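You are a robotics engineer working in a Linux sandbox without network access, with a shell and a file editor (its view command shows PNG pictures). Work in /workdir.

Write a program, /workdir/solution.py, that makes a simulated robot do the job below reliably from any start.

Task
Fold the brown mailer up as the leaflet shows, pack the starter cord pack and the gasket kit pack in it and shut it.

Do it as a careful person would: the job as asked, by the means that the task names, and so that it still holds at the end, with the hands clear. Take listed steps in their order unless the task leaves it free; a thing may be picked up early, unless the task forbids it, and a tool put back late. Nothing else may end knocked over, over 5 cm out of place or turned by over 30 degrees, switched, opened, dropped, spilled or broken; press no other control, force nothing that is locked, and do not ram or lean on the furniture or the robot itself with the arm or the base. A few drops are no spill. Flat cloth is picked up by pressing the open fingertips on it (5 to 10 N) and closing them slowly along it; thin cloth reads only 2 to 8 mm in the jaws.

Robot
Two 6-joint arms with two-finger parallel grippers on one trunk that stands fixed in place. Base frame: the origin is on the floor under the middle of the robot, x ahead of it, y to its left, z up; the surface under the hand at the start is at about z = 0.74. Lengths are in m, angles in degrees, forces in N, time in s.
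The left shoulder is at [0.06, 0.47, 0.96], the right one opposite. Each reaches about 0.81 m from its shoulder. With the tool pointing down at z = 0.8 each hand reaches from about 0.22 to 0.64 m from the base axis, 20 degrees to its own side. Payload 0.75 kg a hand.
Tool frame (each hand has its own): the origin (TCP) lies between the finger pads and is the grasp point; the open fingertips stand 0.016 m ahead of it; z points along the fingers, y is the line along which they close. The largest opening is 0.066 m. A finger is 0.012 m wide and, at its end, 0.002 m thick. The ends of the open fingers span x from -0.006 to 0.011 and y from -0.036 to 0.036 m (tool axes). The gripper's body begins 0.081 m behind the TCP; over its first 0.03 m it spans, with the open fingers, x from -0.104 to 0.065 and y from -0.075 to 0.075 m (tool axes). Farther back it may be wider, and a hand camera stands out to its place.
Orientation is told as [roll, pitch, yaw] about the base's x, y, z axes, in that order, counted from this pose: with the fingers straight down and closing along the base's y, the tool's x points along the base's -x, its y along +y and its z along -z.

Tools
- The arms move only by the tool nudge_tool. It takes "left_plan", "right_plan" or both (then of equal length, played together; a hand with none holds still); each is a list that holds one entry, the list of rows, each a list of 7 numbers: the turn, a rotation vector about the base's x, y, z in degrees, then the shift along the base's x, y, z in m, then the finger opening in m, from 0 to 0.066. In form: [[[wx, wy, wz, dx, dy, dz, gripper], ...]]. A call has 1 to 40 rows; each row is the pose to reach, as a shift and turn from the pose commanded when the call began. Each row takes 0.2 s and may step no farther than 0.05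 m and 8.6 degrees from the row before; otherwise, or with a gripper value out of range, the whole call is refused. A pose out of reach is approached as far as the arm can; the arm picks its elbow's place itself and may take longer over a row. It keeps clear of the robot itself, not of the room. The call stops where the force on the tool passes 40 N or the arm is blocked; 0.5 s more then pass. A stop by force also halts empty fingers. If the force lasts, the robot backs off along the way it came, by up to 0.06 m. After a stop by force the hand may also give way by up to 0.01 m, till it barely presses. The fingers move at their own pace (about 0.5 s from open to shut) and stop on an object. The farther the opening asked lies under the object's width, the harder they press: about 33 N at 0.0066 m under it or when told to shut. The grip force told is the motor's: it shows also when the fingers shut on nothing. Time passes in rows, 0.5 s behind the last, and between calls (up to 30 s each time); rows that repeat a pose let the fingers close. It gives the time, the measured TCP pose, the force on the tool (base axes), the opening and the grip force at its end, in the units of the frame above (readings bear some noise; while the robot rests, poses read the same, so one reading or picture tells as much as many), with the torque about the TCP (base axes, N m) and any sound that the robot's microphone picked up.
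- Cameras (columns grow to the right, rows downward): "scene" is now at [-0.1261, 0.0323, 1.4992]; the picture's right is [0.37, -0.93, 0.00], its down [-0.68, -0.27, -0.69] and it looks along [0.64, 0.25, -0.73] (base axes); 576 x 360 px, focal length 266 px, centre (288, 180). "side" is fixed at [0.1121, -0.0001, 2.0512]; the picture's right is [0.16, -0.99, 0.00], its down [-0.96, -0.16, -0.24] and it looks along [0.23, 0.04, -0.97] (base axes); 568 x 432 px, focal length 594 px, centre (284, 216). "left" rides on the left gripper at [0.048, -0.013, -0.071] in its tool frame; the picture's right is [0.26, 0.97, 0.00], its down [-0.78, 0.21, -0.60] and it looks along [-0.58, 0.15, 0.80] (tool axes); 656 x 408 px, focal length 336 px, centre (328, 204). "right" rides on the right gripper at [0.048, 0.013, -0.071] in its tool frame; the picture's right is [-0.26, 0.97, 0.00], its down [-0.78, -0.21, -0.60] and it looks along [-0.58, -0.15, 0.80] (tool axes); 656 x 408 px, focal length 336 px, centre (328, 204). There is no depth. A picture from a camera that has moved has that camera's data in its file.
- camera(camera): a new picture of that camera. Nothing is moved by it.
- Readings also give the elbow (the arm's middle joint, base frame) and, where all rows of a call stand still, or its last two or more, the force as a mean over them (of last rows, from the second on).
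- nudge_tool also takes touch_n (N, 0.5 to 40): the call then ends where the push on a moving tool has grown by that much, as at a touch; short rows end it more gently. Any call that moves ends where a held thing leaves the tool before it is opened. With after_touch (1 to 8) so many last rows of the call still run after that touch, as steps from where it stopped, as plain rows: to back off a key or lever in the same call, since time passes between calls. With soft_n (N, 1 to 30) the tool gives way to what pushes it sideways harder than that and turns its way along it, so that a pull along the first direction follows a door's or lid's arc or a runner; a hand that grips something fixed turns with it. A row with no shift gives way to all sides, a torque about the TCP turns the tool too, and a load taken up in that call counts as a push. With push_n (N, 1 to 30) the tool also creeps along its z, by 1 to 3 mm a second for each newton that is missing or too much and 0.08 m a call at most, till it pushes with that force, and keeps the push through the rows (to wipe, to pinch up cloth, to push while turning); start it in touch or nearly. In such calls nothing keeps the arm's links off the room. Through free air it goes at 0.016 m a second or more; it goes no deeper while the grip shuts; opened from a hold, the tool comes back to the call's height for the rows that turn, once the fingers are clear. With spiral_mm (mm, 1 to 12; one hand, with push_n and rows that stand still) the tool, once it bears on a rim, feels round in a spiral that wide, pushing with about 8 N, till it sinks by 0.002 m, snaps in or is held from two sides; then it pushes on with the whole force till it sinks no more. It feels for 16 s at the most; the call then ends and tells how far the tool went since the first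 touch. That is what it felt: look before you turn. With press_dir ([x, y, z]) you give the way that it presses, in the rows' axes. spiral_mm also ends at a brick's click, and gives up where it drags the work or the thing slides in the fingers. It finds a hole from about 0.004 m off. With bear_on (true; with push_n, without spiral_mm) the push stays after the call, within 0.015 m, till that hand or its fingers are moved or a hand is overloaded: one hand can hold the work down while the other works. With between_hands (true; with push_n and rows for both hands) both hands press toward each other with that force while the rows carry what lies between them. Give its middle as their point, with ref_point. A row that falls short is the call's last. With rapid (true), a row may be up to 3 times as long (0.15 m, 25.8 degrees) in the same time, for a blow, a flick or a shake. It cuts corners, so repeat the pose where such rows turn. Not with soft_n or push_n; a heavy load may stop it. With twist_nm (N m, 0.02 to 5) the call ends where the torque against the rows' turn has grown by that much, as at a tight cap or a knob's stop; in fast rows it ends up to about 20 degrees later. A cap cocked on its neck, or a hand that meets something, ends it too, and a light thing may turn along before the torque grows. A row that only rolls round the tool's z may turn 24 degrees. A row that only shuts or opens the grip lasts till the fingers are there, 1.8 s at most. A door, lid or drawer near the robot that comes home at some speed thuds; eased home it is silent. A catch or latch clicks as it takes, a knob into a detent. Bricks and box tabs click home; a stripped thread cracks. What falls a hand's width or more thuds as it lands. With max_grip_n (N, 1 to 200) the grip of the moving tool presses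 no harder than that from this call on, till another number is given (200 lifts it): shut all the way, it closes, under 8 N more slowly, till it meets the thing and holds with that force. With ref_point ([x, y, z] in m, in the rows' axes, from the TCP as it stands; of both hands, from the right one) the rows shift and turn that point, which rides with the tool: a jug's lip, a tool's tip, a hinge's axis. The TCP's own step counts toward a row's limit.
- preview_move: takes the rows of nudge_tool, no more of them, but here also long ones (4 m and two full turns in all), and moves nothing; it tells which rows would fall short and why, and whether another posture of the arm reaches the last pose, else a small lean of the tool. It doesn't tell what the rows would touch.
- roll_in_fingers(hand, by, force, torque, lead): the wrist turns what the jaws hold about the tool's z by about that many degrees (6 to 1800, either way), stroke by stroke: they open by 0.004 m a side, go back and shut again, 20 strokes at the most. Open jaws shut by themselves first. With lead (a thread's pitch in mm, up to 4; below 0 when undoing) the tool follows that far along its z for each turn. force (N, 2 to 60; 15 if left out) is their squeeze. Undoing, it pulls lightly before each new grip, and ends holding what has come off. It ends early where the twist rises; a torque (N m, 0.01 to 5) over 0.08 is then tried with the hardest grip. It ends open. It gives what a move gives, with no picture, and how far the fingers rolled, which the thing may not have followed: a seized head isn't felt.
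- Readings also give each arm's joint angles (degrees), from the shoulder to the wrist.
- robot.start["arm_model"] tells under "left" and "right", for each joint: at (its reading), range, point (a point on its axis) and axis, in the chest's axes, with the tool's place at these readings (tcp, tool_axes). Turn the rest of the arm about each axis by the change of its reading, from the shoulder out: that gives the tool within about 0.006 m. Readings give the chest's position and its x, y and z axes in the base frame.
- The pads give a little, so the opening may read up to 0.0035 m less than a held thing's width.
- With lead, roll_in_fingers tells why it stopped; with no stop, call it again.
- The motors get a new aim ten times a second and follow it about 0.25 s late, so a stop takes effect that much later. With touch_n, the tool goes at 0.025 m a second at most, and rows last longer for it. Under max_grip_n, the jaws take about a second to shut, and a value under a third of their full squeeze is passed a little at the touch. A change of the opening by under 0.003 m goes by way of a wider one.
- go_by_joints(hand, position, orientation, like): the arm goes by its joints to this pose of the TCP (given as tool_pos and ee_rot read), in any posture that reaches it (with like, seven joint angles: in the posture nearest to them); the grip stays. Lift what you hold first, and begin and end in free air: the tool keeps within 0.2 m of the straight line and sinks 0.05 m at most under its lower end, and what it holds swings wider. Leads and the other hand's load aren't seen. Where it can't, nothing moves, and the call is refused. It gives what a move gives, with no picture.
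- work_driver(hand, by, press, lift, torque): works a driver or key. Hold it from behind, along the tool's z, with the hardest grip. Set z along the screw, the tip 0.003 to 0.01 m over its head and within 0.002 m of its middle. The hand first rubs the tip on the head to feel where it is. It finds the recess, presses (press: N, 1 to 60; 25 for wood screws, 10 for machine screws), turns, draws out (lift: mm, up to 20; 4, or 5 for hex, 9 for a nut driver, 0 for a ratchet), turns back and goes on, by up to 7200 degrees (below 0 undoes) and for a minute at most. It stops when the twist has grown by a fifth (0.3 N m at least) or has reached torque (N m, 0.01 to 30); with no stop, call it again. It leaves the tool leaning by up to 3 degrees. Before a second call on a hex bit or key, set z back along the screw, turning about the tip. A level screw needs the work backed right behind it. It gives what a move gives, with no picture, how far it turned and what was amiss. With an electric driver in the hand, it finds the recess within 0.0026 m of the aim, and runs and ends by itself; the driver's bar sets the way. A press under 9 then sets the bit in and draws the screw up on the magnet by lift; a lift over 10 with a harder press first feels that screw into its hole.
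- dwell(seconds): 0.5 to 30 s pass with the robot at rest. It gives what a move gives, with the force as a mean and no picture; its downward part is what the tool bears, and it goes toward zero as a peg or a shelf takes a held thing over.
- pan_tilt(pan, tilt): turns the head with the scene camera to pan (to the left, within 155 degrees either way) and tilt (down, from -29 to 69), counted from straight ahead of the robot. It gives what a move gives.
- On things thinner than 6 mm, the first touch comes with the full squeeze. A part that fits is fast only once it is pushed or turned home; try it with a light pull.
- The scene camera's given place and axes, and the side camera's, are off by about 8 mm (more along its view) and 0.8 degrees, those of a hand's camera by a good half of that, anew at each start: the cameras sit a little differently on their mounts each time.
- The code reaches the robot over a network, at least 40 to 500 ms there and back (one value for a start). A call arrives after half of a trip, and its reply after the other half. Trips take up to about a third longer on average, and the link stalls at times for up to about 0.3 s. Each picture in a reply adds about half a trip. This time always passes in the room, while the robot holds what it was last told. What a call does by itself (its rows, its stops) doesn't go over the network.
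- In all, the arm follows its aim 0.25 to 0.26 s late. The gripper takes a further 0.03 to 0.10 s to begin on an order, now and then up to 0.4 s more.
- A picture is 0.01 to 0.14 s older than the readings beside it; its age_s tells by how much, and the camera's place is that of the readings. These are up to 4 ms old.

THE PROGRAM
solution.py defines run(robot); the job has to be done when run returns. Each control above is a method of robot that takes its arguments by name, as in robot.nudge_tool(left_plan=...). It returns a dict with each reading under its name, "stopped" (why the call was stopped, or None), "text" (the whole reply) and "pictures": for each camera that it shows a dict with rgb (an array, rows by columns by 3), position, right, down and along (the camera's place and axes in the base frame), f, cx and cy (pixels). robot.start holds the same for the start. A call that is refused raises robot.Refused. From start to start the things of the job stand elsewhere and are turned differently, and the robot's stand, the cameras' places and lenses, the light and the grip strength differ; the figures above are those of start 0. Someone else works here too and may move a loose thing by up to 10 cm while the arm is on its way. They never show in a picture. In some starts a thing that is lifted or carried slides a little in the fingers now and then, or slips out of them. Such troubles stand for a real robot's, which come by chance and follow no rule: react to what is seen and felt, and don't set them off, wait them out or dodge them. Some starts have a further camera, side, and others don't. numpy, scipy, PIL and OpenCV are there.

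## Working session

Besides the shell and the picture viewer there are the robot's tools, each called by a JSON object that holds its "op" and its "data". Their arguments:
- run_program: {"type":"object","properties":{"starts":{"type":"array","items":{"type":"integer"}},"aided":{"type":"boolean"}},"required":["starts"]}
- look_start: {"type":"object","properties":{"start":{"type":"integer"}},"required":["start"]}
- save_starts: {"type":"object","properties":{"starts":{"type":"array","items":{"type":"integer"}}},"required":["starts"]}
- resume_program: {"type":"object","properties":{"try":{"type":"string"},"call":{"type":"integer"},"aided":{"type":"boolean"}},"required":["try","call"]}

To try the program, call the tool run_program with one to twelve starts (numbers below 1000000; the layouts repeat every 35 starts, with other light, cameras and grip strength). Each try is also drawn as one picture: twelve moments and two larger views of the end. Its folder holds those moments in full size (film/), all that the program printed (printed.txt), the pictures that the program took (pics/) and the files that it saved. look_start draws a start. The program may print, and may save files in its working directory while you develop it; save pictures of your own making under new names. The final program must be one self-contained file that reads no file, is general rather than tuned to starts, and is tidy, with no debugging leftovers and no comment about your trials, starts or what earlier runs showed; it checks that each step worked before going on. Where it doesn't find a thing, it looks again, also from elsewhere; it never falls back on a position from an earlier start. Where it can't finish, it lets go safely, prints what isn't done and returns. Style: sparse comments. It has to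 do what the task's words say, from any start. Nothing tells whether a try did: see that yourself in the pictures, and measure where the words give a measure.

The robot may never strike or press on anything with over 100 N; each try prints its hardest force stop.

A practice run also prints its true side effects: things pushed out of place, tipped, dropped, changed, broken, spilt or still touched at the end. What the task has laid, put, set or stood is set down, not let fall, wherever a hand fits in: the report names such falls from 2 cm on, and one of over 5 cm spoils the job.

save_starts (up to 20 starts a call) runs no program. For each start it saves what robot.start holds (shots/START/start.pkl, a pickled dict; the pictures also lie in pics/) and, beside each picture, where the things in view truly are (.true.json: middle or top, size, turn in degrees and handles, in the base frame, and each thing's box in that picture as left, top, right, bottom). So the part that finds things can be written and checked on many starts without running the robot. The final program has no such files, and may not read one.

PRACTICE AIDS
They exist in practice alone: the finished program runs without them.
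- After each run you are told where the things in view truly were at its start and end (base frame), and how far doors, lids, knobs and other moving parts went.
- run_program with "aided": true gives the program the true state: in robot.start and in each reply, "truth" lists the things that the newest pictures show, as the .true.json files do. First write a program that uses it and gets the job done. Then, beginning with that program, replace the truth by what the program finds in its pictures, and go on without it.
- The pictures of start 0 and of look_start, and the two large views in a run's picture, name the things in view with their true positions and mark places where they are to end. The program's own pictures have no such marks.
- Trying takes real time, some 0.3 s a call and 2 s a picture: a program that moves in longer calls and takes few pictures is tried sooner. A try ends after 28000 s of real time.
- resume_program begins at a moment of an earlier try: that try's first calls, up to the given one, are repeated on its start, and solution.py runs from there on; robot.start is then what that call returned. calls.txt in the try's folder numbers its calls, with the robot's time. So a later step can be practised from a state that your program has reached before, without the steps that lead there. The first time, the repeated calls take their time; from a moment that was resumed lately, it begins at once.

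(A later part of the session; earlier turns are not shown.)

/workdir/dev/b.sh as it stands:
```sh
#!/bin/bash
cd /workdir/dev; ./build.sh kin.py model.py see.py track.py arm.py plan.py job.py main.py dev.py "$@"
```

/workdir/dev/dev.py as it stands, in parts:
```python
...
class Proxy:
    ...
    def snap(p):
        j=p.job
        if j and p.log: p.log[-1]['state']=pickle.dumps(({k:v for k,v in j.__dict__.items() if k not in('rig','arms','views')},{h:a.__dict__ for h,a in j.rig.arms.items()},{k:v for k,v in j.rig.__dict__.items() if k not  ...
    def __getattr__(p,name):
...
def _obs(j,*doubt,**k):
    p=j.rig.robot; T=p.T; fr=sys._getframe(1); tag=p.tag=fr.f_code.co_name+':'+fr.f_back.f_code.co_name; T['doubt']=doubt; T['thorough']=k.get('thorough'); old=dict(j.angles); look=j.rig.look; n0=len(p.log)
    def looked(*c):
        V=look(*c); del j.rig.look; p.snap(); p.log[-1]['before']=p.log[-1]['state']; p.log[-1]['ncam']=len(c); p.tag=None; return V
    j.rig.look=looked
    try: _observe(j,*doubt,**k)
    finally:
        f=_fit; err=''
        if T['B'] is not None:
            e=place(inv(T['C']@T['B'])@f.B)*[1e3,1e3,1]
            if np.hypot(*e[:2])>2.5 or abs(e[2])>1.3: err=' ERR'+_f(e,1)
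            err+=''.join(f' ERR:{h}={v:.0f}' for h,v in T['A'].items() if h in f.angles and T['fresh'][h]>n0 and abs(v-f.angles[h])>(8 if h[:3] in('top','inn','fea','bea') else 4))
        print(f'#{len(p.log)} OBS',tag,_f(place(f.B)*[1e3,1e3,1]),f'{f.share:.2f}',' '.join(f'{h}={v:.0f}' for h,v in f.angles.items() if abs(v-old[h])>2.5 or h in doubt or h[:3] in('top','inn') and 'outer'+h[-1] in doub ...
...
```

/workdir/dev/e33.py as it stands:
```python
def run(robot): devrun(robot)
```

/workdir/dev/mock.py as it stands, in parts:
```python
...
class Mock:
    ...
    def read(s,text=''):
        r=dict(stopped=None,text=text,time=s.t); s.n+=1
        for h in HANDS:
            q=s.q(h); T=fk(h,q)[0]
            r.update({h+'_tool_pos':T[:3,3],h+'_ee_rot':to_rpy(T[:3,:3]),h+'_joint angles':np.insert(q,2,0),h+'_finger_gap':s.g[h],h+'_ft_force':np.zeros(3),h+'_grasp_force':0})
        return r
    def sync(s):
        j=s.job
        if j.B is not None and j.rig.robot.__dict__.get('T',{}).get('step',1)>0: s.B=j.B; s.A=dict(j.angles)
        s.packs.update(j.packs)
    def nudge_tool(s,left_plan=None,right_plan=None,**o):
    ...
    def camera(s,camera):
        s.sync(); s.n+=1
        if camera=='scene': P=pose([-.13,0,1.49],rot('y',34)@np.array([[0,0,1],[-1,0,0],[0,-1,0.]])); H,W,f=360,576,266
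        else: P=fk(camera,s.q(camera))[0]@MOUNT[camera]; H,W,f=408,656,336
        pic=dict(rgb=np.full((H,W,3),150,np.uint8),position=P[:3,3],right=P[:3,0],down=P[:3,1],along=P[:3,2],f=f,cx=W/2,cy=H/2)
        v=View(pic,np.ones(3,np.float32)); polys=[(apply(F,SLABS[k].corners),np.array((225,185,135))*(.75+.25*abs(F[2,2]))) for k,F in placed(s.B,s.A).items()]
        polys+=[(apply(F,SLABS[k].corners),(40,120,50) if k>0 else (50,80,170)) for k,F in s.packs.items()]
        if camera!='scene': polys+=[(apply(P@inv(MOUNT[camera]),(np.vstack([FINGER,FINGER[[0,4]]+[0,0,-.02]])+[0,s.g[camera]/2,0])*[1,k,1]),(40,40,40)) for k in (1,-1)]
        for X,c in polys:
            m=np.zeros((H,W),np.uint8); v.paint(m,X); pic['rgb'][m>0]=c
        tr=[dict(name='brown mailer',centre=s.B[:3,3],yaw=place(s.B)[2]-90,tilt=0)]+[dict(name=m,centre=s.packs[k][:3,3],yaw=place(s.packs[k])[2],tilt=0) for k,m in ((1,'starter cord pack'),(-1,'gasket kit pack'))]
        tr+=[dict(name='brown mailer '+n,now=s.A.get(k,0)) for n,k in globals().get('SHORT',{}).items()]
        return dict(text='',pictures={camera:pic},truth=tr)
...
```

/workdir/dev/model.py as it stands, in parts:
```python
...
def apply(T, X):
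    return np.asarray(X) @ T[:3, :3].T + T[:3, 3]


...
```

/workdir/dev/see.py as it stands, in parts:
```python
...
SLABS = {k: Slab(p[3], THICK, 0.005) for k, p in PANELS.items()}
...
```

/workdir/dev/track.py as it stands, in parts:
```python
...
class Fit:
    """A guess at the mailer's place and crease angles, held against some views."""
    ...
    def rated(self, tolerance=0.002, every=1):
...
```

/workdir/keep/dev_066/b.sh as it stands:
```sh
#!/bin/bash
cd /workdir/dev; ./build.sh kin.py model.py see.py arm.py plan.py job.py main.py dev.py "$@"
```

```bash
cd /workdir/dev; python3 - <<'E'
s=open('dev.py').read()
s=s.replace("not in('robot','arms','r')}","not in('robot','arms','r','look')}")
s=s.replace("    j.rig.look=looked\n","    j.rig.look=looked; globals()['_fit']=None\n")
s=s.replace("        f=_fit; err=''\n","        f=_fit or Fit([],j.B,j.angles).rated(); err=''; j.rig.__dict__.pop('look',0)\n")
open('dev.py','w').write(s)
s=open('mock.py').read()
s=s.replace("        polys+=[(apply(F,SLABS[k].corners),(40,120,50)","        polys.sort(key=lambda p:-np.linalg.norm(p[0].mean(0)-P[:3,3])-(p[0][:,2].max()<.745))\n        polys+=[(apply(F,SLABS[k].corners),(40,120,50)")
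s=s.replace("for k,F in s.packs.items()]\n","for k,F in s.packs.items() if s.A.get('lid',0)<30]\n")
open('mock.py','w').write(s)
E
./b.sh e33.py; OMP_NUM_THREADS=1 python3 mock.py 10; grep -E "==|OBS|FAILED|Trying|DONE|pack" /tmp/mock/out.txt | cut -c1-170 | tail -70
```

```text
mock 647 calls 978 s sim, 140 s real
== #164 3 raise the back wall t=239
#169 OBS confirm:hold (338,20,35) 0.89  
#174 OBS wall:<lambda> (336,21,35) 0.88  
#182 OBS wall:<lambda> (335,20,35) 0.85 bearL=23 
#199 OBS review:until (398,-10,9) 0.85 back=86 bearL=-0 
== #199 4 fold the ears in t=311
#204 OBS confirm:slide (397,-9,9) 0.84  
#215 OBS review:until (393,0,0) 0.92  
#220 OBS confirm:hold (391,-1,0) 0.82  
#225 OBS hold_inside:ear (389,-1,1) 0.91  
#238 OBS review:until (387,-2,1) 0.90 back=79 bearR=95 
#251 OBS review:until (385,-3,1) 0.88 front=79 fearR=96 
#259 OBS confirm:hold (384,-2,1) 0.88  
#264 OBS hold_inside:ear (382,-1,1) 0.88  
#277 OBS review:until (380,-0,1) 0.86 back=78 bearL=94 
#283 OBS pick:park (379,1,1) 0.85  
#296 OBS review:until (378,1,1) 0.87  
#301 OBS confirm:hold (377,1,1) 0.88  
#306 OBS hold_inside:ear (375,2,1) 0.87  
#319 OBS review:until (373,3,1) 0.87 front=78 fearL=95 
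== #319 5 square the walls t=550
#323 OBS pick:park (371,4,1) 0.83  
#335 OBS review:until (370,5,1) 0.86  
#341 OBS confirm:slide (369,5,1) 0.83  
#352 OBS review:until (393,0,0) 0.87  
#357 OBS confirm:hold (392,1,0) 0.85  
#362 OBS hold_inside:straighten (390,2,0) 0.86  
#373 OBS review:until (388,3,-0) 0.85 front=86 
#384 OBS review:until (387,4,-0) 0.86 back=86 
== #384 6 roll the left side t=629
#393 OBS review:side (385,6,-0) 0.83 outerL=43 topL=3 innerL=16 
#402 OBS review:side (383,6,-0) 0.80 outerL=48 topL=20 innerL=16 
#416 OBS review:until (381,7,-0) 0.81 outerL=90 topL=79 innerL=99 outerL 
== #416 7 roll the right side t=698
#424 OBS confirm:hold (379,6,-0) 0.75  fearR outerL 
#429 OBS hold_inside:side (377,5,-0) 0.86  
#438 OBS review:side (375,4,0) 0.83 outerR=42 topR=3 innerR=17 
#447 OBS review:side (373,4,1) 0.81 outerR=48 topR=21 innerR=17 
#461 OBS review:until (371,3,1) 0.79 outerR=90 topR=79 innerR=99 outerR 
== #461 8 pack the starter cord t=781
#469 OBS confirm:slide (370,4,1) 0.72  outerL outerR 
#480 OBS review:until (394,0,0) 0.78  outerL outerR 
#484 OBS search:ready (392,0,0) 0.78  outerL outerR 
#489 OBS pick:pack (390,-0,0) 0.78  outerR 
#497 OBS pack:<lambda> (388,-1,1) 0.75  outerR 
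Trying again: the pack has slipped
#510 OBS review:until (387,-1,1) 0.78  outerL outerR 
#514 OBS search:ready (386,-1,1) 0.77  outerL outerR 
#519 OBS pick:pack (383,-2,1) 0.79  outerR 
#527 OBS pack:<lambda> (382,-2,1) 0.76  outerR 
Trying again: the pack has slipped
#540 OBS review:until (381,-2,1) 0.78  outerL outerR 
#544 OBS search:ready (380,-2,1) 0.78  outerL outerR 
#549 OBS pick:pack (378,-3,1) 0.79  outerR 
#557 OBS pack:<lambda> (376,-4,2) 0.75  outerR 
Trying again: the pack has slipped
#570 OBS review:until (375,-4,2) 0.78  outerL outerR 
#575 OBS confirm:slide (374,-3,2) 0.73  outerL 
#586 OBS review:until (394,0,0) 0.78  outerL outerR 
#590 OBS search:ready (392,0,0) 0.78  outerL outerR 
#595 OBS pick:pack (390,-0,0) 0.77  fearL bearL outerR 
#603 OBS pack:<lambda> (388,-1,1) 0.74  outerR 
Trying again: the pack has slipped
#616 OBS review:until (387,-1,1) 0.77  outerL outerR 
#620 OBS search:ready (385,-1,1) 0.77  outerL outerR 
#625 OBS pick:pack (383,-2,1) 0.77  fearL bearL outerR 
#633 OBS pack:<lambda> (382,-3,1) 0.74  bearL outerR 
Trying again: the pack has slipped
#646 OBS review:until (381,-3,1) 0.76  outerL outerR 
FAILED until:1470 < put_in:1540 < <lambda>:1553 < devrun:1652 Failed('several tries had no effect')
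```

```bash
cd /workdir/dev; grep -E "held|calibr" /tmp/mock/out.txt | cut -c1-170 | tail -7; head -30 /tmp/mock/out.txt | cut -c1-150
```

```text
#67 calibrated 18/18 1.4 2.6 l tip (62,248,287) push (3,-2,-6) F0 g66 box(1,0,-0)  
#497 held 0.04 0.0011 0.1 l tip (6,36,85) push (-2,1,9) F0 g50 box(1,1,-0) outerL=88 outerR=88 
#527 held 0.04 0.0004 0.0 l tip (6,36,85) push (-2,1,9) F0 g50 box(1,1,-0) outerL=86 
#557 held 0.03 0.0119 0.6 l tip (6,36,85) push (-2,1,9) F0 g50 box(1,1,-0) outerL=84 
#603 held 0.04 0.0012 0.1 l tip (7,36,85) push (-2,1,9) F0 g50 box(1,1,-0)  
#633 held 0.04 0.0008 0.1 l tip (6,36,85) push (-2,1,9) F0 g50 box(1,1,-0)  
== #0 0 find the mailer t=0
#67 calibrated 18/18 1.4 2.6 l tip (62,248,287) push (3,-2,-6) F0 g66 box(1,0,-0)  
== #67 1 find the packs t=98
#71 OBS search:find_packs (328,40,10) 0.93  
   pack 1 (447,308,30) 
#75 OBS search:find_packs (327,39,10) 0.95  
   pack -1 (449,-259,70) 
== #75 2 raise the front wall t=99
#80 OBS pick:park (325,38,10) 0.94  
#82 gripped l tip (173,241,18) push (-1,-1,-11) F0 g50 box(1,1,-0)  
#85 down l tip (184,333,3) push (-5,2,13) F0 g50 box(1,1,-0)  
#93 OBS review:until (324,38,10) 0.94  
#98 OBS pick:park (323,38,10) 0.94  
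#100 gripped r tip (74,-311,18) push (-0,-0,-10) F0 g48 box(0,-1,0)  
#103 down r tip (138,-364,1) push (-5,-1,10) F0 g48 box(0,-1,0)  
#111 OBS review:until (322,38,10) 0.94  
#117 OBS confirm:drag (321,38,11) 0.92  
#129 OBS review:until (334,20,35) 0.94  
#134 OBS confirm:hold (332,19,35) 0.93  
#139 OBS wall:<lambda> (331,18,35) 0.92  
#142 pushed r tip (-86,-125,-8) push (-3,-2,9) F0 g66 box(1,0,0) outerR=2 
#143 lifted r tip (-85,-94,40) push (1,1,-10) F0 g66 box(1,0,0)  
#147 OBS wall:<lambda> (331,18,35) 0.87 fearR=24 
#150 gripped r tip (-89,-106,15) push (-10,-5,11) F0 g2 box(0,-0,0) fearR=23 
#154 front r tip (-27,-115,20) push (1,-1,4) F0 g2 box(0,-0,0)  
#156 return r tip (-41,-119,40) push (1,2,-5) F0 g2 box(0,-0,0)  
#158 off r tip (-35,-167,81) push (-0,2,-7) F0 g40 box(0,-0,0)  
#164 OBS review:until (338,20,35) 0.90 front=89 fearR=-0 
== #164 3 raise the back wall t=239
#169 OBS confirm:hold (338,20,35) 0.89  
```

```bash
cd /workdir/dev; sed -i 's/        s.packs.update(j.packs)/        s.packs.update({k:v for k,v in j.packs.items() if k!=getattr(s,"held",(0,0))[1]})/' mock.py; OMP_NUM_THREADS=1 python3 mock.py -20; grep -E "==|OBS|FAILED|Trying|DONE|pack|held" /tmp/mock/out.txt | cut -c1-170 | tail -32
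```

```text
mock 613 calls 977 s sim, 117 s real
== #405 7 roll the right side t=689
#413 OBS confirm:slide (375,8,-2) 0.81  
#424 OBS review:until (394,-0,-0) 0.83  outerL 
#429 OBS confirm:hold (391,-1,0) 0.75  fearR outerL 
#434 OBS hold_inside:side (389,-2,0) 0.86  
#442 OBS side:<lambda> (387,-2,0) 0.81 outerR=-1 topR=3 innerR=14 
#451 OBS review:side (385,-3,1) 0.83 outerR=42 topR=3 innerR=17 
#460 OBS review:side (383,-4,1) 0.80 outerR=48 topR=21 innerR=17 
#474 OBS review:until (381,-5,1) 0.80 outerR=90 topR=79 innerR=99 outerR 
== #474 8 pack the starter cord t=799
#481 OBS search:ready (380,-5,1) 0.77  outerL outerR 
#486 OBS pick:pack (378,-6,1) 0.79  outerR 
#494 OBS pack:<lambda> (376,-6,1) 0.66  outerR 
#494 held 0.94 0.0012 1.0 l tip (7,36,85) push (-2,1,9) F0 g50 box(1,1,-0) outerL=88 
#504 OBS review:until (374,-6,1) 0.74  outerL outerR 
== #504 9 pack the gasket kit t=833
#509 OBS confirm:slide (373,-7,1) 0.72  outerR 
#520 OBS review:until (394,-0,-0) 0.74  outerL outerR 
#524 OBS search:ready (392,-0,-0) 0.74  outerL outerR 
#529 OBS pick:pack (390,1,-0) 0.72  outerL 
#537 OBS pack:<lambda> (387,1,-1) 0.65  outerL 
#537 held 0.93 0.0006 0.4 r tip (11,-36,84) push (-2,-1,9) F0 g48 box(2,-1,0) outerR=88 
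#547 OBS review:until (386,1,-1) 0.74  outerL outerR 
== #547 10 crease the tuck flap t=874
#552 OBS confirm:crease_tuck (385,1,-1) 0.75  outerR 
#565 OBS review:until (383,1,-1) 0.72 tuck=59 outerL outerR 
== #565 11 shut the lid t=906
#573 OBS confirm:wings (381,1,-0) 0.82  
#585 OBS wings:shut (385,1,-0) 0.68 lid=39 wingL 
#593 OBS confirm:shut (384,1,-0) 0.76  
#612 OBS review:until (381,1,-0) 0.82 lid=91 outerL outerR 
DONE 977.2999999999995
```

{"op": "run_program", "data": {"starts": [3,5,7,9,13,14], "aided": true}}

```text
start 3: the program ran to its end; ended at 1078 s after 540 calls; force stops 1, the hardest at 40 N; side effects: none; picture: runs/067_start3/film.png
truly, at the start (base frame, m): brown mailer middle [0.321, 0.088, 0.741], turned -70.0 degrees; starter cord pack middle [0.416, 0.424, 0.749], turned 105.0 degrees; brown mailer inside top [0.325, 0.089, 0.743], turned -70.0 degrees; gasket kit pack middle [0.343, -0.353, 0.749], turned -139.0 degrees; brown mailer right outer wall middle [0.364, -0.029, 0.741], turned to -0.0 degrees (shut 90.0, open 0.0); brown mailer right wall top middle [0.376, -0.062, 0.741], turned to 0.0 degrees (shut 90.0, open 0.0); brown mailer right inner wall middle [0.388, -0.094, 0.741], turned to 0.0 degrees (shut 90.0, open 0.0); brown mailer right front ear middle [0.28, -0.05, 0.741], turned to -0.0 degrees (shut 90.0, open 0.0); brown mailer right back ear middle [0.442, 0.01, 0.741], turned to 0.0 degrees (shut 90.0, open 0.0); brown mailer left back ear middle [0.362, 0.226, 0.741], turned to 0.0 degrees (shut 90.0, open 0.0); brown mailer front wall middle [0.239, 0.058, 0.741], turned to 0.0 degrees (shut 90.0, open 0.0); brown mailer left outer wall middle [0.277, 0.205, 0.741], turned to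 -0.0 degrees (shut 90.0, open 0.0); brown mailer left wall top middle [0.265, 0.238, 0.741], turned to 0.0 degrees (shut 90.0, open 0.0); brown mailer left lid wing middle [0.448, 0.247, 0.741], turned to 0.0 degrees (shut 90.0, open 0.0); brown mailer left inner wall middle [0.253, 0.27, 0.741], turned to 0.0 degrees (shut 90.0, open 0.0); brown mailer back wall middle [0.404, 0.119, 0.741], turned to -0.0 degrees (shut 90.0, open 0.0)
truly, at the end (base frame, m): brown mailer middle [0.394, -0.003, 0.741], turned -89.0 degrees; starter cord pack middle [0.397, 0.033, 0.752], turned 1.0 degrees; gasket kit pack middle [0.4, -0.033, 0.752], turned -179.0 degrees; brown mailer right wall top middle [0.395, -0.093, 0.805], turned to 80.1 degrees (shut 90.0, open 0.0); brown mailer left wall top middle [0.393, 0.087, 0.805], turned to 80.5 degrees (shut 90.0, open 0.0); brown mailer right front ear middle [0.362, -0.094, 0.773], turned to 89.5 degrees (shut 90.0, open 0.0); brown mailer right outer wall middle [0.396, -0.097, 0.773], turned to 89.6 degrees (shut 90.0, open 0.0); brown mailer right lid wing middle [0.398, -0.085, 0.779], turned to 89.0 degrees (shut 90.0, open 0.0); brown mailer right inner wall middle [0.395, -0.089, 0.775], turned to 99.2 degrees (shut 90.0, open 0.0); brown mailer left front ear middle [0.359, 0.087, 0.773], turned to 89.5 degrees (shut 90.0, open 0.0); brown mailer left outer wall middle [0.393, 0.09, 0.773], turned to 89.6 degrees (shut 90.0, open 0.0); brown mailer left lid wing middle [0.395, 0.079, 0.779], turned to 89.0 degrees (shut 90.0, open 0.0); brown mailer left inner wall middle [0.393, 0.083, 0.775], turned to 98.7 degrees (shut 90.0, open 0.0); brown mailer left back ear middle [0.424, 0.088, 0.772], turned to 89.5 degrees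 (shut 90.0, open 0.0); brown mailer lid middle [0.396, -0.003, 0.802], turned to 92.4 degrees (shut 90.0, open 0.0); brown mailer front wall middle [0.335, -0.004, 0.773], turned to 85.9 degrees (shut 90.0, open 0.0)
truly, parts that move: brown mailer right outer wall turns from 90 (shut) to 0 (open) degrees: -0 at the start, -0.1 to 90.1 on the way, 89.6 at the end; brown mailer right wall top turns from 90 (shut) to 0 (open) degrees: 0 at the start, -1.1 to 96.8 on the way, 80.1 at the end; brown mailer right inner wall turns from 90 (shut) to 0 (open) degrees: 0 at the start, -0.1 to 110.2 on the way, 99.2 at the end; brown mailer right front ear turns from 90 (shut) to 0 (open) degrees: -0 at the start, -24.1 to 152.9 on the way, 89.5 at the end; brown mailer right back ear turns from 90 (shut) to 0 (open) degrees: 0 at the start, -17.1 to 153.3 on the way, 89.5 at the end; brown mailer left back ear turns from 90 (shut) to 0 (open) degrees: 0 at the start, -25 to 154.6 on the way, 89.5 at the end; brown mailer front wall turns from 90 (shut) to 0 (open) degrees: 0 at the start, 0 to 144.5 on the way, 85.9 at the end; brown mailer left outer wall turns from 90 (shut) to 0 (open) degrees: -0 at the start, -0 to 90.3 on the way, 89.6 at the end

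start 5: the program ran to its end; ended at 1076 s after 546 calls; force stops 1, the hardest at 40 N; side effects: none; picture: runs/067_start5/film.png
truly, at the start (base frame, m): brown mailer middle [0.342, 0.07, 0.741], turned -118.0 degrees; starter cord pack middle [0.516, 0.373, 0.749], turned -113.0 degrees; brown mailer inside top [0.346, 0.068, 0.743], turned -118.0 degrees; gasket kit pack middle [0.533, -0.25, 0.749], turned 72.0 degrees; brown mailer right back ear middle [0.365, -0.072, 0.741], turned to 0.0 degrees (shut 90.0, open 0.0); brown mailer right wall top middle [0.268, -0.072, 0.741], turned to 0.0 degrees (shut 90.0, open 0.0); brown mailer right outer wall middle [0.284, -0.041, 0.741], turned to -0.0 degrees (shut 90.0, open 0.0); brown mailer right inner wall middle [0.252, -0.102, 0.741], turned to 0.0 degrees (shut 90.0, open 0.0); brown mailer right lid wing middle [0.448, -0.105, 0.741], turned to 0.0 degrees (shut 90.0, open 0.0); brown mailer left front ear middle [0.319, 0.212, 0.741], turned to -0.0 degrees (shut 90.0, open 0.0); brown mailer left outer wall middle [0.401, 0.18, 0.741], turned to -0.0 degrees (shut 90.0, open 0.0); brown mailer left wall top middle [0.417, 0.211, 0.741], turned to 0.0 degrees (shut 90.0, open 0.0); brown mailer left inner wall middle [0.433, 0.242, 0.741], turned to 0.0 degrees (shut 90.0, open 0.0); brown mailer back wall middle [0.42, 0.029, 0.741], turned to -0.0 degrees (shut 90.0, open 0.0); brown mailer right front ear middle [0.212, 0.009, 0.741], turned to -0.0 degrees (shut 90.0, open 0.0); brown mailer front wall middle [0.265, 0.111, 0.741], turned to 0.0 degrees (shut 90.0, open 0.0)
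truly, at the end (base frame, m): brown mailer middle [0.393, 0.006, 0.741], turned -92.0 degrees; starter cord pack middle [0.398, 0.039, 0.752], turned -3.0 degrees; brown mailer inside top [0.397, 0.006, 0.743], turned -92.0 degrees; gasket kit pack middle [0.398, -0.025, 0.752], turned -2.0 degrees; brown mailer left wall top middle [0.396, 0.096, 0.805], turned to 79.8 degrees (shut 90.0, open 0.0); brown mailer right wall top middle [0.39, -0.084, 0.805], turned to 78.5 degrees (shut 90.0, open 0.0); brown mailer left front ear middle [0.362, 0.097, 0.773], turned to 89.5 degrees (shut 90.0, open 0.0); brown mailer left outer wall middle [0.396, 0.1, 0.773], turned to 89.6 degrees (shut 90.0, open 0.0); brown mailer left lid wing middle [0.399, 0.088, 0.779], turned to 89.0 degrees (shut 90.0, open 0.0); brown mailer left inner wall middle [0.396, 0.093, 0.775], turned to 99.4 degrees (shut 90.0, open 0.0); brown mailer right outer wall middle [0.39, -0.087, 0.773], turned to 89.6 degrees (shut 90.0, open 0.0); brown mailer right front ear middle [0.356, -0.083, 0.773], turned to 89.5 degrees (shut 90.0, open 0.0); brown mailer right lid wing middle [0.394, -0.076, 0.779], turned to 89.0 degrees (shut 90.0, open 0.0); brown mailer left back ear middle [0.428, 0.095, 0.772], turned to 89.5 degrees (shut 90.0, open 0.0); brown mailer right inner wall middle [0.39, -0.08, 0.775], turned to 100.7 degrees (shut 90.0, open 0.0); brown mailer lid middle [0.396, 0.006, 0.802], turned to 93.5 degrees (shut 90.0, open 0.0)
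truly, parts that move: brown mailer right back ear turns from 90 (shut) to 0 (open) degrees: 0 at the start, -25.1 to 155 on the way, 89.5 at the end; brown mailer right wall top turns from 90 (shut) to 0 (open) degrees: 0 at the start, 0 to 89.8 on the way, 78.5 at the end; brown mailer right outer wall turns from 90 (shut) to 0 (open) degrees: -0 at the start, -0 to 90.4 on the way, 89.6 at the end; brown mailer right inner wall turns from 90 (shut) to 0 (open) degrees: 0 at the start, -0.1 to 109.6 on the way, 100.7 at the end; brown mailer right lid wing turns from 90 (shut) to 0 (open) degrees: 0 at the start, 0 to 96 on the way, 89 at the end; brown mailer left front ear turns from 90 (shut) to 0 (open) degrees: -0 at the start, -25.2 to 154.5 on the way, 89.5 at the end; brown mailer left outer wall turns from 90 (shut) to 0 (open) degrees: -0 at the start, -0 to 90.4 on the way, 89.6 at the end; brown mailer left wall top turns from 90 (shut) to 0 (open) degrees: 0 at the start, -1.5 to 97.1 on the way, 79.8 at the end

start 7: the program ran to its end; ended at 1292 s after 578 calls; force stops 0; side effects: none; picture: runs/067_start7/film.png
truly, at the start (base frame, m): brown mailer middle [0.306, 0.092, 0.741], turned -128.0 degrees; starter cord pack middle [0.517, 0.406, 0.749], turned 175.0 degrees; brown mailer inside top [0.309, 0.09, 0.743], turned -128.0 degrees; gasket kit pack middle [0.45, -0.306, 0.749], turned 166.0 degrees; brown mailer left inner wall middle [0.426, 0.244, 0.741], turned to 0.0 degrees (shut 90.0, open 0.0); brown mailer right back ear middle [0.302, -0.052, 0.741], turned to 0.0 degrees (shut 90.0, open 0.0); brown mailer left wall top middle [0.405, 0.217, 0.741], turned to 0.0 degrees (shut 90.0, open 0.0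); brown mailer right wall top middle [0.207, -0.033, 0.741], turned to 0.0 degrees (shut 90.0, open 0.0); brown mailer right outer wall middle [0.228, -0.006, 0.741], turned to -0.0 degrees (shut 90.0, open 0.0); brown mailer right lid wing middle [0.378, -0.099, 0.741], turned to 0.0 degrees (shut 90.0, open 0.0); brown mailer right inner wall middle [0.185, -0.06, 0.741], turned to 0.0 degrees (shut 90.0, open 0.0); brown mailer left outer wall middle [0.384, 0.19, 0.741], turned to -0.0 degrees (shut 90.0, open 0.0); brown mailer left front ear middle [0.309, 0.236, 0.741], turned to -0.0 degrees (shut 90.0, open 0.0); brown mailer back wall middle [0.375, 0.037, 0.741], turned to -0.0 degrees (shut 90.0, open 0.0); brown mailer left back ear middle [0.445, 0.128, 0.741], turned to 0.0 degrees (shut 90.0, open 0.0); brown mailer lid middle [0.443, -0.016, 0.741], turned to -0.0 degrees (shut 90.0, open 0.0)
truly, at the end (base frame, m): brown mailer middle [0.399, 0.0, 0.741], turned -91.0 degrees; starter cord pack middle [0.404, 0.034, 0.752], turned -1.0 degrees; brown mailer inside top [0.403, 0.0, 0.743], turned -91.0 degrees; gasket kit pack middle [0.404, -0.03, 0.752], turned 179.0 degrees; brown mailer right wall top middle [0.397, -0.09, 0.805], turned to 80.1 degrees (shut 90.0, open 0.0); brown mailer left wall top middle [0.401, 0.09, 0.805], turned to 81.2 degrees (shut 90.0, open 0.0); brown mailer right outer wall middle [0.397, -0.093, 0.773], turned to 89.6 degrees (shut 90.0, open 0.0); brown mailer right front ear middle [0.365, -0.089, 0.772], turned to 89.5 degrees (shut 90.0, open 0.0); brown mailer right lid wing middle [0.398, -0.082, 0.779], turned to 89.0 degrees (shut 90.0, open 0.0); brown mailer right inner wall middle [0.397, -0.086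, 0.775], turned to 99.2 degrees (shut 90.0, open 0.0); brown mailer left front ear middle [0.369, 0.091, 0.772], turned to 89.5 degrees (shut 90.0, open 0.0); brown mailer left outer wall middle [0.401, 0.094, 0.773], turned to 89.6 degrees (shut 90.0, open 0.0); brown mailer left lid wing middle [0.402, 0.083, 0.779], turned to 89.0 degrees (shut 90.0, open 0.0); brown mailer right back ear middle [0.428, -0.091, 0.771], turned to 89.5 degrees (shut 90.0, open 0.0); brown mailer left inner wall middle [0.401, 0.087, 0.775], turned to 98.1 degrees (shut 90.0, open 0.0); brown mailer left back ear middle [0.432, 0.09, 0.771], turned to 89.5 degrees (shut 90.0, open 0.0)
truly, parts that move: brown mailer left inner wall turns from 90 (shut) to 0 (open) degrees: 0 at the start, -0.1 to 108.6 on the way, 98.1 at the end; brown mailer right back ear turns from 90 (shut) to 0 (open) degrees: 0 at the start, -25.9 to 154.8 on the way, 89.5 at the end; brown mailer left wall top turns from 90 (shut) to 0 (open) degrees: 0 at the start, -1.1 to 97.6 on the way, 81.2 at the end; brown mailer right wall top turns from 90 (shut) to 0 (open) degrees: 0 at the start, -0.1 to 97.2 on the way, 80.1 at the end; brown mailer right outer wall turns from 90 (shut) to 0 (open) degrees: -0 at the start, -0 to 90 on the way, 89.6 at the end; brown mailer right lid wing turns from 90 (shut) to 0 (open) degrees: 0 at the start, 0 to 100 on the way, 89 at the end; brown mailer right inner wall turns from 90 (shut) to 0 (open) degrees: 0 at the start, -0.1 to 111.2 on the way, 99.2 at the end; brown mailer left outer wall turns from 90 (shut) to 0 (open) degrees: -0 at the start, -0 to 89.9 on the way, 89.6 at the end

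start 9: the program ran to its end; ended at 1055 s after 531 calls; force stops 0; side effects: none; picture: runs/067_start9/film.png
truly, at the start (base frame, m): brown mailer middle [0.301, 0.116, 0.741], turned -123.0 degrees; starter cord pack middle [0.53, 0.222, 0.749], turned 136.0 degrees; brown mailer inside top [0.304, 0.114, 0.743], turned -123.0 degrees; gasket kit pack middle [0.335, -0.16, 0.749], turned 153.0 degrees; brown mailer right back ear middle [0.312, -0.028, 0.741], turned to 0.0 degrees (shut 90.0, open 0.0); brown mailer right lid wing middle [0.392, -0.067, 0.741], turned to 0.0 degrees (shut 90.0, open 0.0); brown mailer back wall middle [0.375, 0.068, 0.741], turned to -0.0 degrees (shut 90.0, open 0.0); brown mailer lid middle [0.448, 0.022, 0.741], turned to -0.0 degrees (shut 90.0, open 0.0); brown mailer right outer wall middle [0.234, 0.01, 0.741], turned to -0.0 degrees (shut 90.0, open 0.0); brown mailer right wall top middle [0.215, -0.019, 0.741], turned to 0.0 degrees (shut 90.0, open 0.0); brown mailer right inner wall middle [0.197, -0.048, 0.741], turned to 0.0 degrees (shut 90.0, open 0.0); brown mailer left inner wall middle [0.406, 0.279, 0.741], turned to 0.0 degrees (shut 90.0, open 0.0); brown mailer tuck flap middle [0.518, -0.023, 0.741], turned to -0.0 degrees (shut 90.0, open 0.0); brown mailer left wall top middle [0.387, 0.25, 0.741], turned to 0.0 degrees (shut 90.0, open 0.0); brown mailer left outer wall middle [0.368, 0.221, 0.741], turned to -0.0 degrees (shut 90.0, open 0.0); brown mailer right front ear middle [0.166, 0.065, 0.741], turned to -0.0 degrees (shut 90.0, open 0.0)
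truly, at the end (base frame, m): brown mailer middle [0.397, 0.003, 0.741], turned -91.0 degrees; starter cord pack middle [0.398, 0.035, 0.752], turned 179.0 degrees; brown mailer inside top [0.401, 0.002, 0.743], turned -91.0 degrees; gasket kit pack middle [0.4, -0.029, 0.752], turned -1.0 degrees; brown mailer left wall top middle [0.399, 0.093, 0.805], turned to 81.0 degrees (shut 90.0, open 0.0); brown mailer right wall top middle [0.395, -0.088, 0.805], turned to 80.3 degrees (shut 90.0, open 0.0); brown mailer left front ear middle [0.365, 0.093, 0.773], turned to 89.5 degrees (shut 90.0, open 0.0); brown mailer left outer wall middle [0.399, 0.096, 0.773], turned to 89.6 degrees (shut 90.0, open 0.0); brown mailer right front ear middle [0.362, -0.087, 0.773], turned to 89.5 degrees (shut 90.0, open 0.0); brown mailer left lid wing middle [0.401, 0.085, 0.779], turned to 89.0 degrees (shut 90.0, open 0.0); brown mailer right outer wall middle [0.395, -0.091, 0.773], turned to 89.6 degrees (shut 90.0, open 0.0); brown mailer left inner wall middle [0.399, 0.089, 0.775], turned to 98.3 degrees (shut 90.0, open 0.0); brown mailer right lid wing middle [0.398, -0.08, 0.779], turned to 89.0 degrees (shut 90.0, open 0.0); brown mailer right inner wall middle [0.395, -0.084, 0.775], turned to 99.0 degrees (shut 90.0, open 0.0); brown mailer left back ear middle [0.431, 0.092, 0.772], turned to 89.5 degrees (shut 90.0, open 0.0); brown mailer right back ear middle [0.427, -0.088, 0.772], turned to 89.5 degrees (shut 90.0, open 0.0)
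truly, parts that move: brown mailer right back ear turns from 90 (shut) to 0 (open) degrees: 0 at the start, -26.7 to 153.5 on the way, 89.5 at the end; brown mailer right lid wing turns from 90 (shut) to 0 (open) degrees: 0 at the start, 0 to 94.6 on the way, 89 at the end; brown mailer back wall turns from 90 (shut) to 0 (open) degrees: -0 at the start, -0 to 146.1 on the way, 90.1 at the end; brown mailer lid turns from 90 (shut) to 0 (open) degrees: -0 at the start, -0.8 to 92.4 on the way, 92.3 at the end; brown mailer right outer wall turns from 90 (shut) to 0 (open) degrees: -0 at the start, -0 to 90.4 on the way, 89.6 at the end; brown mailer right wall top turns from 90 (shut) to 0 (open) degrees: 0 at the start, -0.2 to 96.8 on the way, 80.3 at the end; brown mailer right inner wall turns from 90 (shut) to 0 (open) degrees: 0 at the start, -0.3 to 110.7 on the way, 99 at the end; brown mailer left inner wall turns from 90 (shut) to 0 (open) degrees: 0 at the start, 0 to 109.9 on the way, 98.3 at the end

start 13: the program ran to its end; ended at 1076 s after 555 calls; force stops 1, the hardest at 40 N; side effects: none; picture: runs/067_start13/film.png
truly, at the start (base frame, m): brown mailer middle [0.344, 0.027, 0.741], turned -122.0 degrees; starter cord pack middle [0.446, 0.343, 0.749], turned 95.0 degrees; brown mailer inside top [0.348, 0.025, 0.743], turned -122.0 degrees; gasket kit pack middle [0.531, -0.332, 0.749], turned 105.0 degrees; brown mailer left front ear middle [0.331, 0.17, 0.741], turned to -0.0 degrees (shut 90.0, open 0.0); brown mailer right wall top middle [0.26, -0.109, 0.741], turned to 0.0 degrees (shut 90.0, open 0.0); brown mailer right inner wall middle [0.242, -0.138, 0.741], turned to 0.0 degrees (shut 90.0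, open 0.0); brown mailer right outer wall middle [0.278, -0.079, 0.741], turned to -0.0 degrees (shut 90.0, open 0.0); brown mailer front wall middle [0.27, 0.073, 0.741], turned to 0.0 degrees (shut 90.0, open 0.0); brown mailer left outer wall middle [0.41, 0.133, 0.741], turned to -0.0 degrees (shut 90.0, open 0.0); brown mailer right back ear middle [0.357, -0.116, 0.741], turned to 0.0 degrees (shut 90.0, open 0.0); brown mailer left wall top middle [0.429, 0.163, 0.741], turned to 0.0 degrees (shut 90.0, open 0.0); brown mailer right front ear middle [0.21, -0.025, 0.741], turned to -0.0 degrees (shut 90.0, open 0.0); brown mailer left inner wall middle [0.447, 0.192, 0.741], turned to 0.0 degrees (shut 90.0, open 0.0); brown mailer left back ear middle [0.479, 0.079, 0.741], turned to 0.0 degrees (shut 90.0, open 0.0); brown mailer right lid wing middle [0.437, -0.155, 0.741], turned to 0.0 degrees (shut 90.0, open 0.0)
truly, at the end (base frame, m): brown mailer middle [0.395, 0.01, 0.741], turned -89.0 degrees; starter cord pack middle [0.397, 0.043, 0.752], turned -179.0 degrees; brown mailer inside top [0.399, 0.01, 0.743], turned -89.0 degrees; gasket kit pack middle [0.4, -0.022, 0.752], turned -179.0 degrees; brown mailer left wall top middle [0.393, 0.1, 0.805], turned to 79.7 degrees (shut 90.0, open 0.0); brown mailer right wall top middle [0.397, -0.08, 0.805], turned to 80.7 degrees (shut 90.0, open 0.0); brown mailer left front ear middle [0.359, 0.099, 0.773], turned to 89.5 degrees (shut 90.0, open 0.0); brown mailer left outer wall middle [0.393, 0.103, 0.773], turned to 89.6 degrees (shut 90.0, open 0.0); brown mailer left lid wing middle [0.394, 0.092, 0.779], turned to 89.0 degrees (shut 90.0, open 0.0); brown mailer left inner wall middle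 [0.393, 0.096, 0.775], turned to 99.5 degrees (shut 90.0, open 0.0); brown mailer left back ear middle [0.424, 0.101, 0.771], turned to 89.5 degrees (shut 90.0, open 0.0); brown mailer right front ear middle [0.363, -0.081, 0.773], turned to 89.5 degrees (shut 90.0, open 0.0); brown mailer right outer wall middle [0.397, -0.084, 0.773], turned to 89.6 degrees (shut 90.0, open 0.0); brown mailer right lid wing middle [0.398, -0.072, 0.779], turned to 89.0 degrees (shut 90.0, open 0.0); brown mailer right inner wall middle [0.397, -0.076, 0.775], turned to 98.6 degrees (shut 90.0, open 0.0); brown mailer right back ear middle [0.428, -0.079, 0.771], turned to 89.5 degrees (shut 90.0, open 0.0)
truly, parts that move: brown mailer left front ear turns from 90 (shut) to 0 (open) degrees: -0 at the start, -25.7 to 152.2 on the way, 89.5 at the end; brown mailer right wall top turns from 90 (shut) to 0 (open) degrees: 0 at the start, -0.1 to 97.3 on the way, 80.7 at the end; brown mailer right inner wall turns from 90 (shut) to 0 (open) degrees: 0 at the start, -0.1 to 110.2 on the way, 98.6 at the end; brown mailer right outer wall turns from 90 (shut) to 0 (open) degrees: -0 at the start, -0 to 90.3 on the way, 89.6 at the end; brown mailer front wall turns from 90 (shut) to 0 (open) degrees: 0 at the start, 0 to 145.1 on the way, 85.7 at the end; brown mailer left outer wall turns from 90 (shut) to 0 (open) degrees: -0 at the start, -0 to 90.4 on the way, 89.6 at the end; brown mailer right back ear turns from 90 (shut) to 0 (open) degrees: 0 at the start, -25.6 to 153.7 on the way, 89.5 at the end; brown mailer left wall top turns from 90 (shut) to 0 (open) degrees: 0 at the start, -1.3 to 97.5 on the way, 79.7 at the end

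start 14: the program ran to its end; ended at 1113 s after 513 calls; force stops 1, the hardest at 40 N; side effects: none; picture: runs/067_start14/film.png
truly, at the start (base frame, m): brown mailer middle [0.347, 0.136, 0.741], turned -59.0 degrees; starter cord pack middle [0.473, 0.421, 0.749], turned 56.0 degrees; brown mailer inside top [0.35, 0.138, 0.743], turned -59.0 degrees; gasket kit pack middle [0.374, -0.292, 0.749], turned 172.0 degrees; brown mailer right front ear middle [0.331, -0.007, 0.741], turned to -0.0 degrees (shut 90.0, open 0.0); brown mailer right wall top middle [0.428, -0.002, 0.741], turned to 0.0 degrees (shut 90.0, open 0.0); brown mailer right outer wall middle [0.41, 0.028, 0.741], turned to -0.0 degrees (shut 90.0, open 0.0); brown mailer right inner wall middle [0.445, -0.031, 0.741], turned to 0.0 degrees (shut 90.0, open 0.0); brown mailer left lid wing middle [0.444, 0.316, 0.741], turned to 0.0 degrees (shut 90.0, open 0.0); brown mailer left back ear middle [0.363, 0.279, 0.741], turned to 0.0 degrees (shut 90.0, open 0.0); brown mailer front wall middle [0.271, 0.092, 0.741], turned to 0.0 degrees (shut 90.0, open 0.0); brown mailer left inner wall middle [0.248, 0.303, 0.741], turned to 0.0 degrees (shut 90.0, open 0.0); brown mailer right back ear middle [0.48, 0.081, 0.741], turned to 0.0 degrees (shut 90.0, open 0.0); brown mailer left wall top middle [0.266, 0.274, 0.741], turned to 0.0 degrees (shut 90.0, open 0.0); brown mailer left outer wall middle [0.283, 0.244, 0.741], turned to -0.0 degrees (shut 90.0, open 0.0); brown mailer lid middle [0.497, 0.225, 0.741], turned to -0.0 degrees (shut 90.0, open 0.0)
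truly, at the end (base frame, m): brown mailer middle [0.393, 0.006, 0.741], turned -91.0 degrees; starter cord pack middle [0.397, 0.038, 0.752], turned 179.0 degrees; brown mailer inside top [0.397, 0.006, 0.743], turned -91.0 degrees; gasket kit pack middle [0.398, -0.026, 0.752], turned 178.0 degrees; brown mailer left wall top middle [0.394, 0.097, 0.805], turned to 80.4 degrees (shut 90.0, open 0.0); brown mailer right wall top middle [0.392, -0.084, 0.805], turned to 79.8 degrees (shut 90.0, open 0.0); brown mailer left front ear middle [0.36, 0.097, 0.773], turned to 89.5 degrees (shut 90.0, open 0.0); brown mailer left outer wall middle [0.394, 0.1, 0.773], turned to 89.6 degrees (shut 90.0, open 0.0); brown mailer left lid wing middle [0.396, 0.089, 0.779], turned to 89.0 degrees (shut 90.0, open 0.0); brown mailer left inner wall middle [0.394, 0.093, 0.775], turned to 98.9 degrees (shut 90.0, open 0.0); brown mailer left back ear middle [0.425, 0.096, 0.772], turned to 89.5 degrees (shut 90.0, open 0.0); brown mailer right front ear middle [0.358, -0.083, 0.773], turned to 89.5 degrees (shut 90.0, open 0.0); brown mailer right outer wall middle [0.392, -0.087, 0.773], turned to 89.6 degrees (shut 90.0, open 0.0); brown mailer right lid wing middle [0.394, -0.076, 0.779], turned to 89.0 degrees (shut 90.0, open 0.0); brown mailer right inner wall middle [0.392, -0.08, 0.775], turned to 99.5 degrees (shut 90.0, open 0.0); brown mailer right back ear middle [0.423, -0.084, 0.772], turned to 89.5 degrees (shut 90.0, open 0.0)
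truly, parts that move: brown mailer right front ear turns from 90 (shut) to 0 (open) degrees: -0 at the start, -25.9 to 149.1 on the way, 89.5 at the end; brown mailer right wall top turns from 90 (shut) to 0 (open) degrees: 0 at the start, -1.1 to 95.9 on the way, 79.8 at the end; brown mailer right outer wall turns from 90 (shut) to 0 (open) degrees: -0 at the start, -0.1 to 90.4 on the way, 89.6 at the end; brown mailer right inner wall turns from 90 (shut) to 0 (open) degrees: 0 at the start, -0.1 to 111.5 on the way, 99.5 at the end; brown mailer left lid wing turns from 90 (shut) to 0 (open) degrees: 0 at the start, 0 to 99.5 on the way, 89 at the end; brown mailer left back ear turns from 90 (shut) to 0 (open) degrees: 0 at the start, -24.3 to 155 on the way, 89.5 at the end; brown mailer front wall turns from 90 (shut) to 0 (open) degrees: 0 at the start, 0 to 144.7 on the way, 85.9 at the end; brown mailer left inner wall turns from 90 (shut) to 0 (open) degrees: 0 at the start, 0 to 109.7 on the way, 98.9 at the end
```

```bash
cd /workdir/dev; mkdir -p ../keep/dev_067; cp kin.py model.py see.py track.py arm.py plan.py job.py main.py dev.py ../keep/dev_067/; for d in ../runs/067_*; do echo "--- $d"; grep -E "STOP|Trying|FAILED|DONE|ERR|held|calib" $d/out.txt | cut -c1-150; done
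```

```text
--- ../runs/067_start13
#69 calibrated 18/18 2.3 4.0 l tip (-136,230,283) push (-6,2,2) F3 g66 box(-2,3,1)  
#144 STOP stopped in row 6 (right hand): the force on the tool passed its limit at 40 N (the readings are from after the
Trying again: the left hand was stopped
#348 STOP stopped in row 19 (left hand): the held thing left the tool; the commanded pose is now the measured one
#405 OBS review:side (389,3,1) 0.81 outerR=46 topR=25 innerR=20  ERR(0.5,2.7,-1.1)
#409 STOP stopped in row 17 (right hand): the held thing left the tool; the commanded pose is now the measured one
#421 OBS review:until (391,5,1) 0.78 outerR=88 topR=79 innerR=99  ERR(0.9,2.7,-0.6)
#441 OBS pick:pack (390,4,1) 0.83   ERR(0.6,2.7,-0.7)
#449 held 0.94 0.0026 0.8 l tip (6,32,96) push (0,-0,1) F4 g50 box(-0,-2,0)  
#478 held 0.96 0.0030 0.3 r tip (8,-32,97) push (1,1,-1) F5 g48 box(0,0,1)  
DONE 1075.8
--- ../runs/067_start14
#65 calibrated 17/17 1.5 5.6 l tip (81,135,287) push (1,-0,-5) F2 g66 box(-1,0,1)  
   pack -1 (530,-290,-175) ERR(524,-296,-1)
   pack -1 (530,-289,-175) ERR(524,-296,-1)
#322 STOP stopped in row 20 (left hand): the held thing left the tool; the commanded pose is now the measured one
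#364 OBS review:side (389,7,-0) 0.78 outerR=42 topR=4 innerR=17  ERR(0.9,2.4,0.3)
#373 OBS review:side (390,9,-0) 0.79 outerR=45 topR=25 innerR=21  ERR(1.2,3.1,0.2)
#377 STOP stopped in row 20 (right hand): the force on the tool passed its limit at 40 N (the readings are from after th
#389 OBS review:until (390,8,-2) 0.77 outerR=87 topR=80 innerR=99  ERR(1.8,3.4,-0.3)
#401 OBS pick:pack (390,6,-2) 0.82   ERR(1.9,2.8,0.1)
#410 OBS pack:<lambda> (391,5,-2) 0.76   ERR(2.3,2.3,-0.0)
#410 held 0.93 0.0037 0.3 l tip (5,34,94) push (-0,-0,2) F3 g50 box(-2,-2,0)  
#437 held 0.97 0.0037 0.3 r tip (8,-33,97) push (1,2,-1) F3 g48 box(-1,-1,-0)  
#473 OBS confirm:wings (390,8,-2) 0.80   ERR(2.4,1.0,0.2)
#485 OBS wings:shut (396,7,-2) 0.69 lid=38 wingR  ERR(3.0,-0.0,0.6)
#493 OBS confirm:shut (396,6,-2) 0.71  wingR  ERR(2.4,-0.6,0.7)
DONE 1111.6
--- ../runs/067_start3
#67 calibrated 18/18 2.1 3.3 l tip (101,182,281) push (-1,1,2) F1 g66 box(-2,-2,-1)  
   pack 1 (423,430,-73) ERR(413,428,106)
   pack 1 (423,430,-72) ERR(413,428,106)
   pack 1 (422,430,-70) ERR(413,428,106)
   pack 1 (422,431,-70) ERR(413,428,106)
   pack 1 (422,430,-70) ERR(413,428,106)
   pack 1 (422,430,-70) ERR(413,428,106)
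#324 STOP stopped in row 19 (left hand): the held thing left the tool; the commanded pose is now the measured one
#327 STOP stopped in row 3 (right hand): the force on the tool passed its limit at 40 N (the readings are from after the
   pack 1 (422,431,-70) ERR(413,428,106)
#381 STOP stopped in row 19 (right hand): the held thing left the tool; the commanded pose is now the measured one
#392 OBS review:until (390,9,-2) 0.74 outerR=87 topR=80 innerR=99  ERR(1.0,2.7,-1.2)
#413 held 0.92 0.0059 1.4 l tip (4,30,98) push (1,-0,-1) F6 g50 box(-1,-2,1)  
#440 held 0.96 0.0027 0.7 r tip (8,-34,96) push (1,2,-1) F5 g48 box(-0,-0,0)  
DONE 1077.7
--- ../runs/067_start5
#68 calibrated 18/18 1.5 3.9 l tip (-97,196,292) push (-5,3,-8) F2 g66 box(-6,1,0)  
#252 OBS review:until (390,4,0) 0.88 front=81 fearR=89  ERR(-2.7,-0.0,-0.2)
#343 STOP stopped in row 20 (right hand): the force on the tool passed its limit at 40 N (the readings are from after th
#404 STOP stopped in row 19 (right hand): the held thing left the tool; the commanded pose is now the measured one
#439 held 0.93 0.0052 0.6 l tip (3,32,94) push (-0,0,2) F7 g50 box(-1,-1,0)  
#466 held 0.97 0.0042 0.5 r tip (9,-31,100) push (1,1,-3) F5 g48 box(1,-0,1)  
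DONE 1075.3
--- ../runs/067_start7
#66 calibrated 18/18 2.4 4.4 l tip (-91,186,279) push (-3,2,5) F1 g66 box(-0,2,0)  
#334 STOP stopped in row 18 (left hand): the held thing left the tool; the commanded pose is now the measured one
#367 OBS side:<lambda> (392,-0,1) 0.82 outerR=-1 topR=4 innerR=14  ERR:innerR=6
#419 held 0.96 0.0031 0.6 l tip (5,33,95) push (-0,-0,1) F5 g50 box(-1,-1,0)  
#446 OBS pack:<lambda> (390,4,-2) 0.72   ERR(1.5,2.2,0.8)
#446 held 0.94 0.0039 0.4 r tip (8,-31,95) push (-0,-1,1) F6 g48 box(-1,-2,-1)  
Trying again: the left arm found no way
#512 OBS review:until (395,3,-1) 0.79 lid=16 wingL=75 wingR=75  ERR:wingL=70
#522 OBS confirm:wings (399,3,-1) 0.78   ERR(4.4,1.6,0.0)
#542 OBS confirm:shut (394,3,0) 0.70   ERR(1.0,2.3,0.4)
#550 STOP stopped in row 19 (left hand): the held thing left the tool; the commanded pose is now the measured one
Trying again: the left hand was stopped
DONE 1290.5
--- ../runs/067_start9
#66 calibrated 18/18 1.9 4.7 l tip (-58,180,282) push (3,-2,-1) F2 g66 box(-1,-2,-1)  
#341 STOP stopped in row 18 (left hand): the held thing left the tool; the commanded pose is now the measured one
#396 STOP stopped in row 19 (right hand): the held thing left the tool; the commanded pose is now the measured one
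#420 OBS pick:pack (392,4,-0) 0.81   ERR(-1.2,1.7,-1.3)
#428 held 0.93 0.0038 1.2 l tip (5,33,99) push (1,-2,-2) F4 g50 box(1,-2,1)  
#455 held 0.95 0.0030 0.3 r tip (10,-34,97) push (-0,1,-0) F3 g48 box(0,-0,1)  
DONE 1054.0
```

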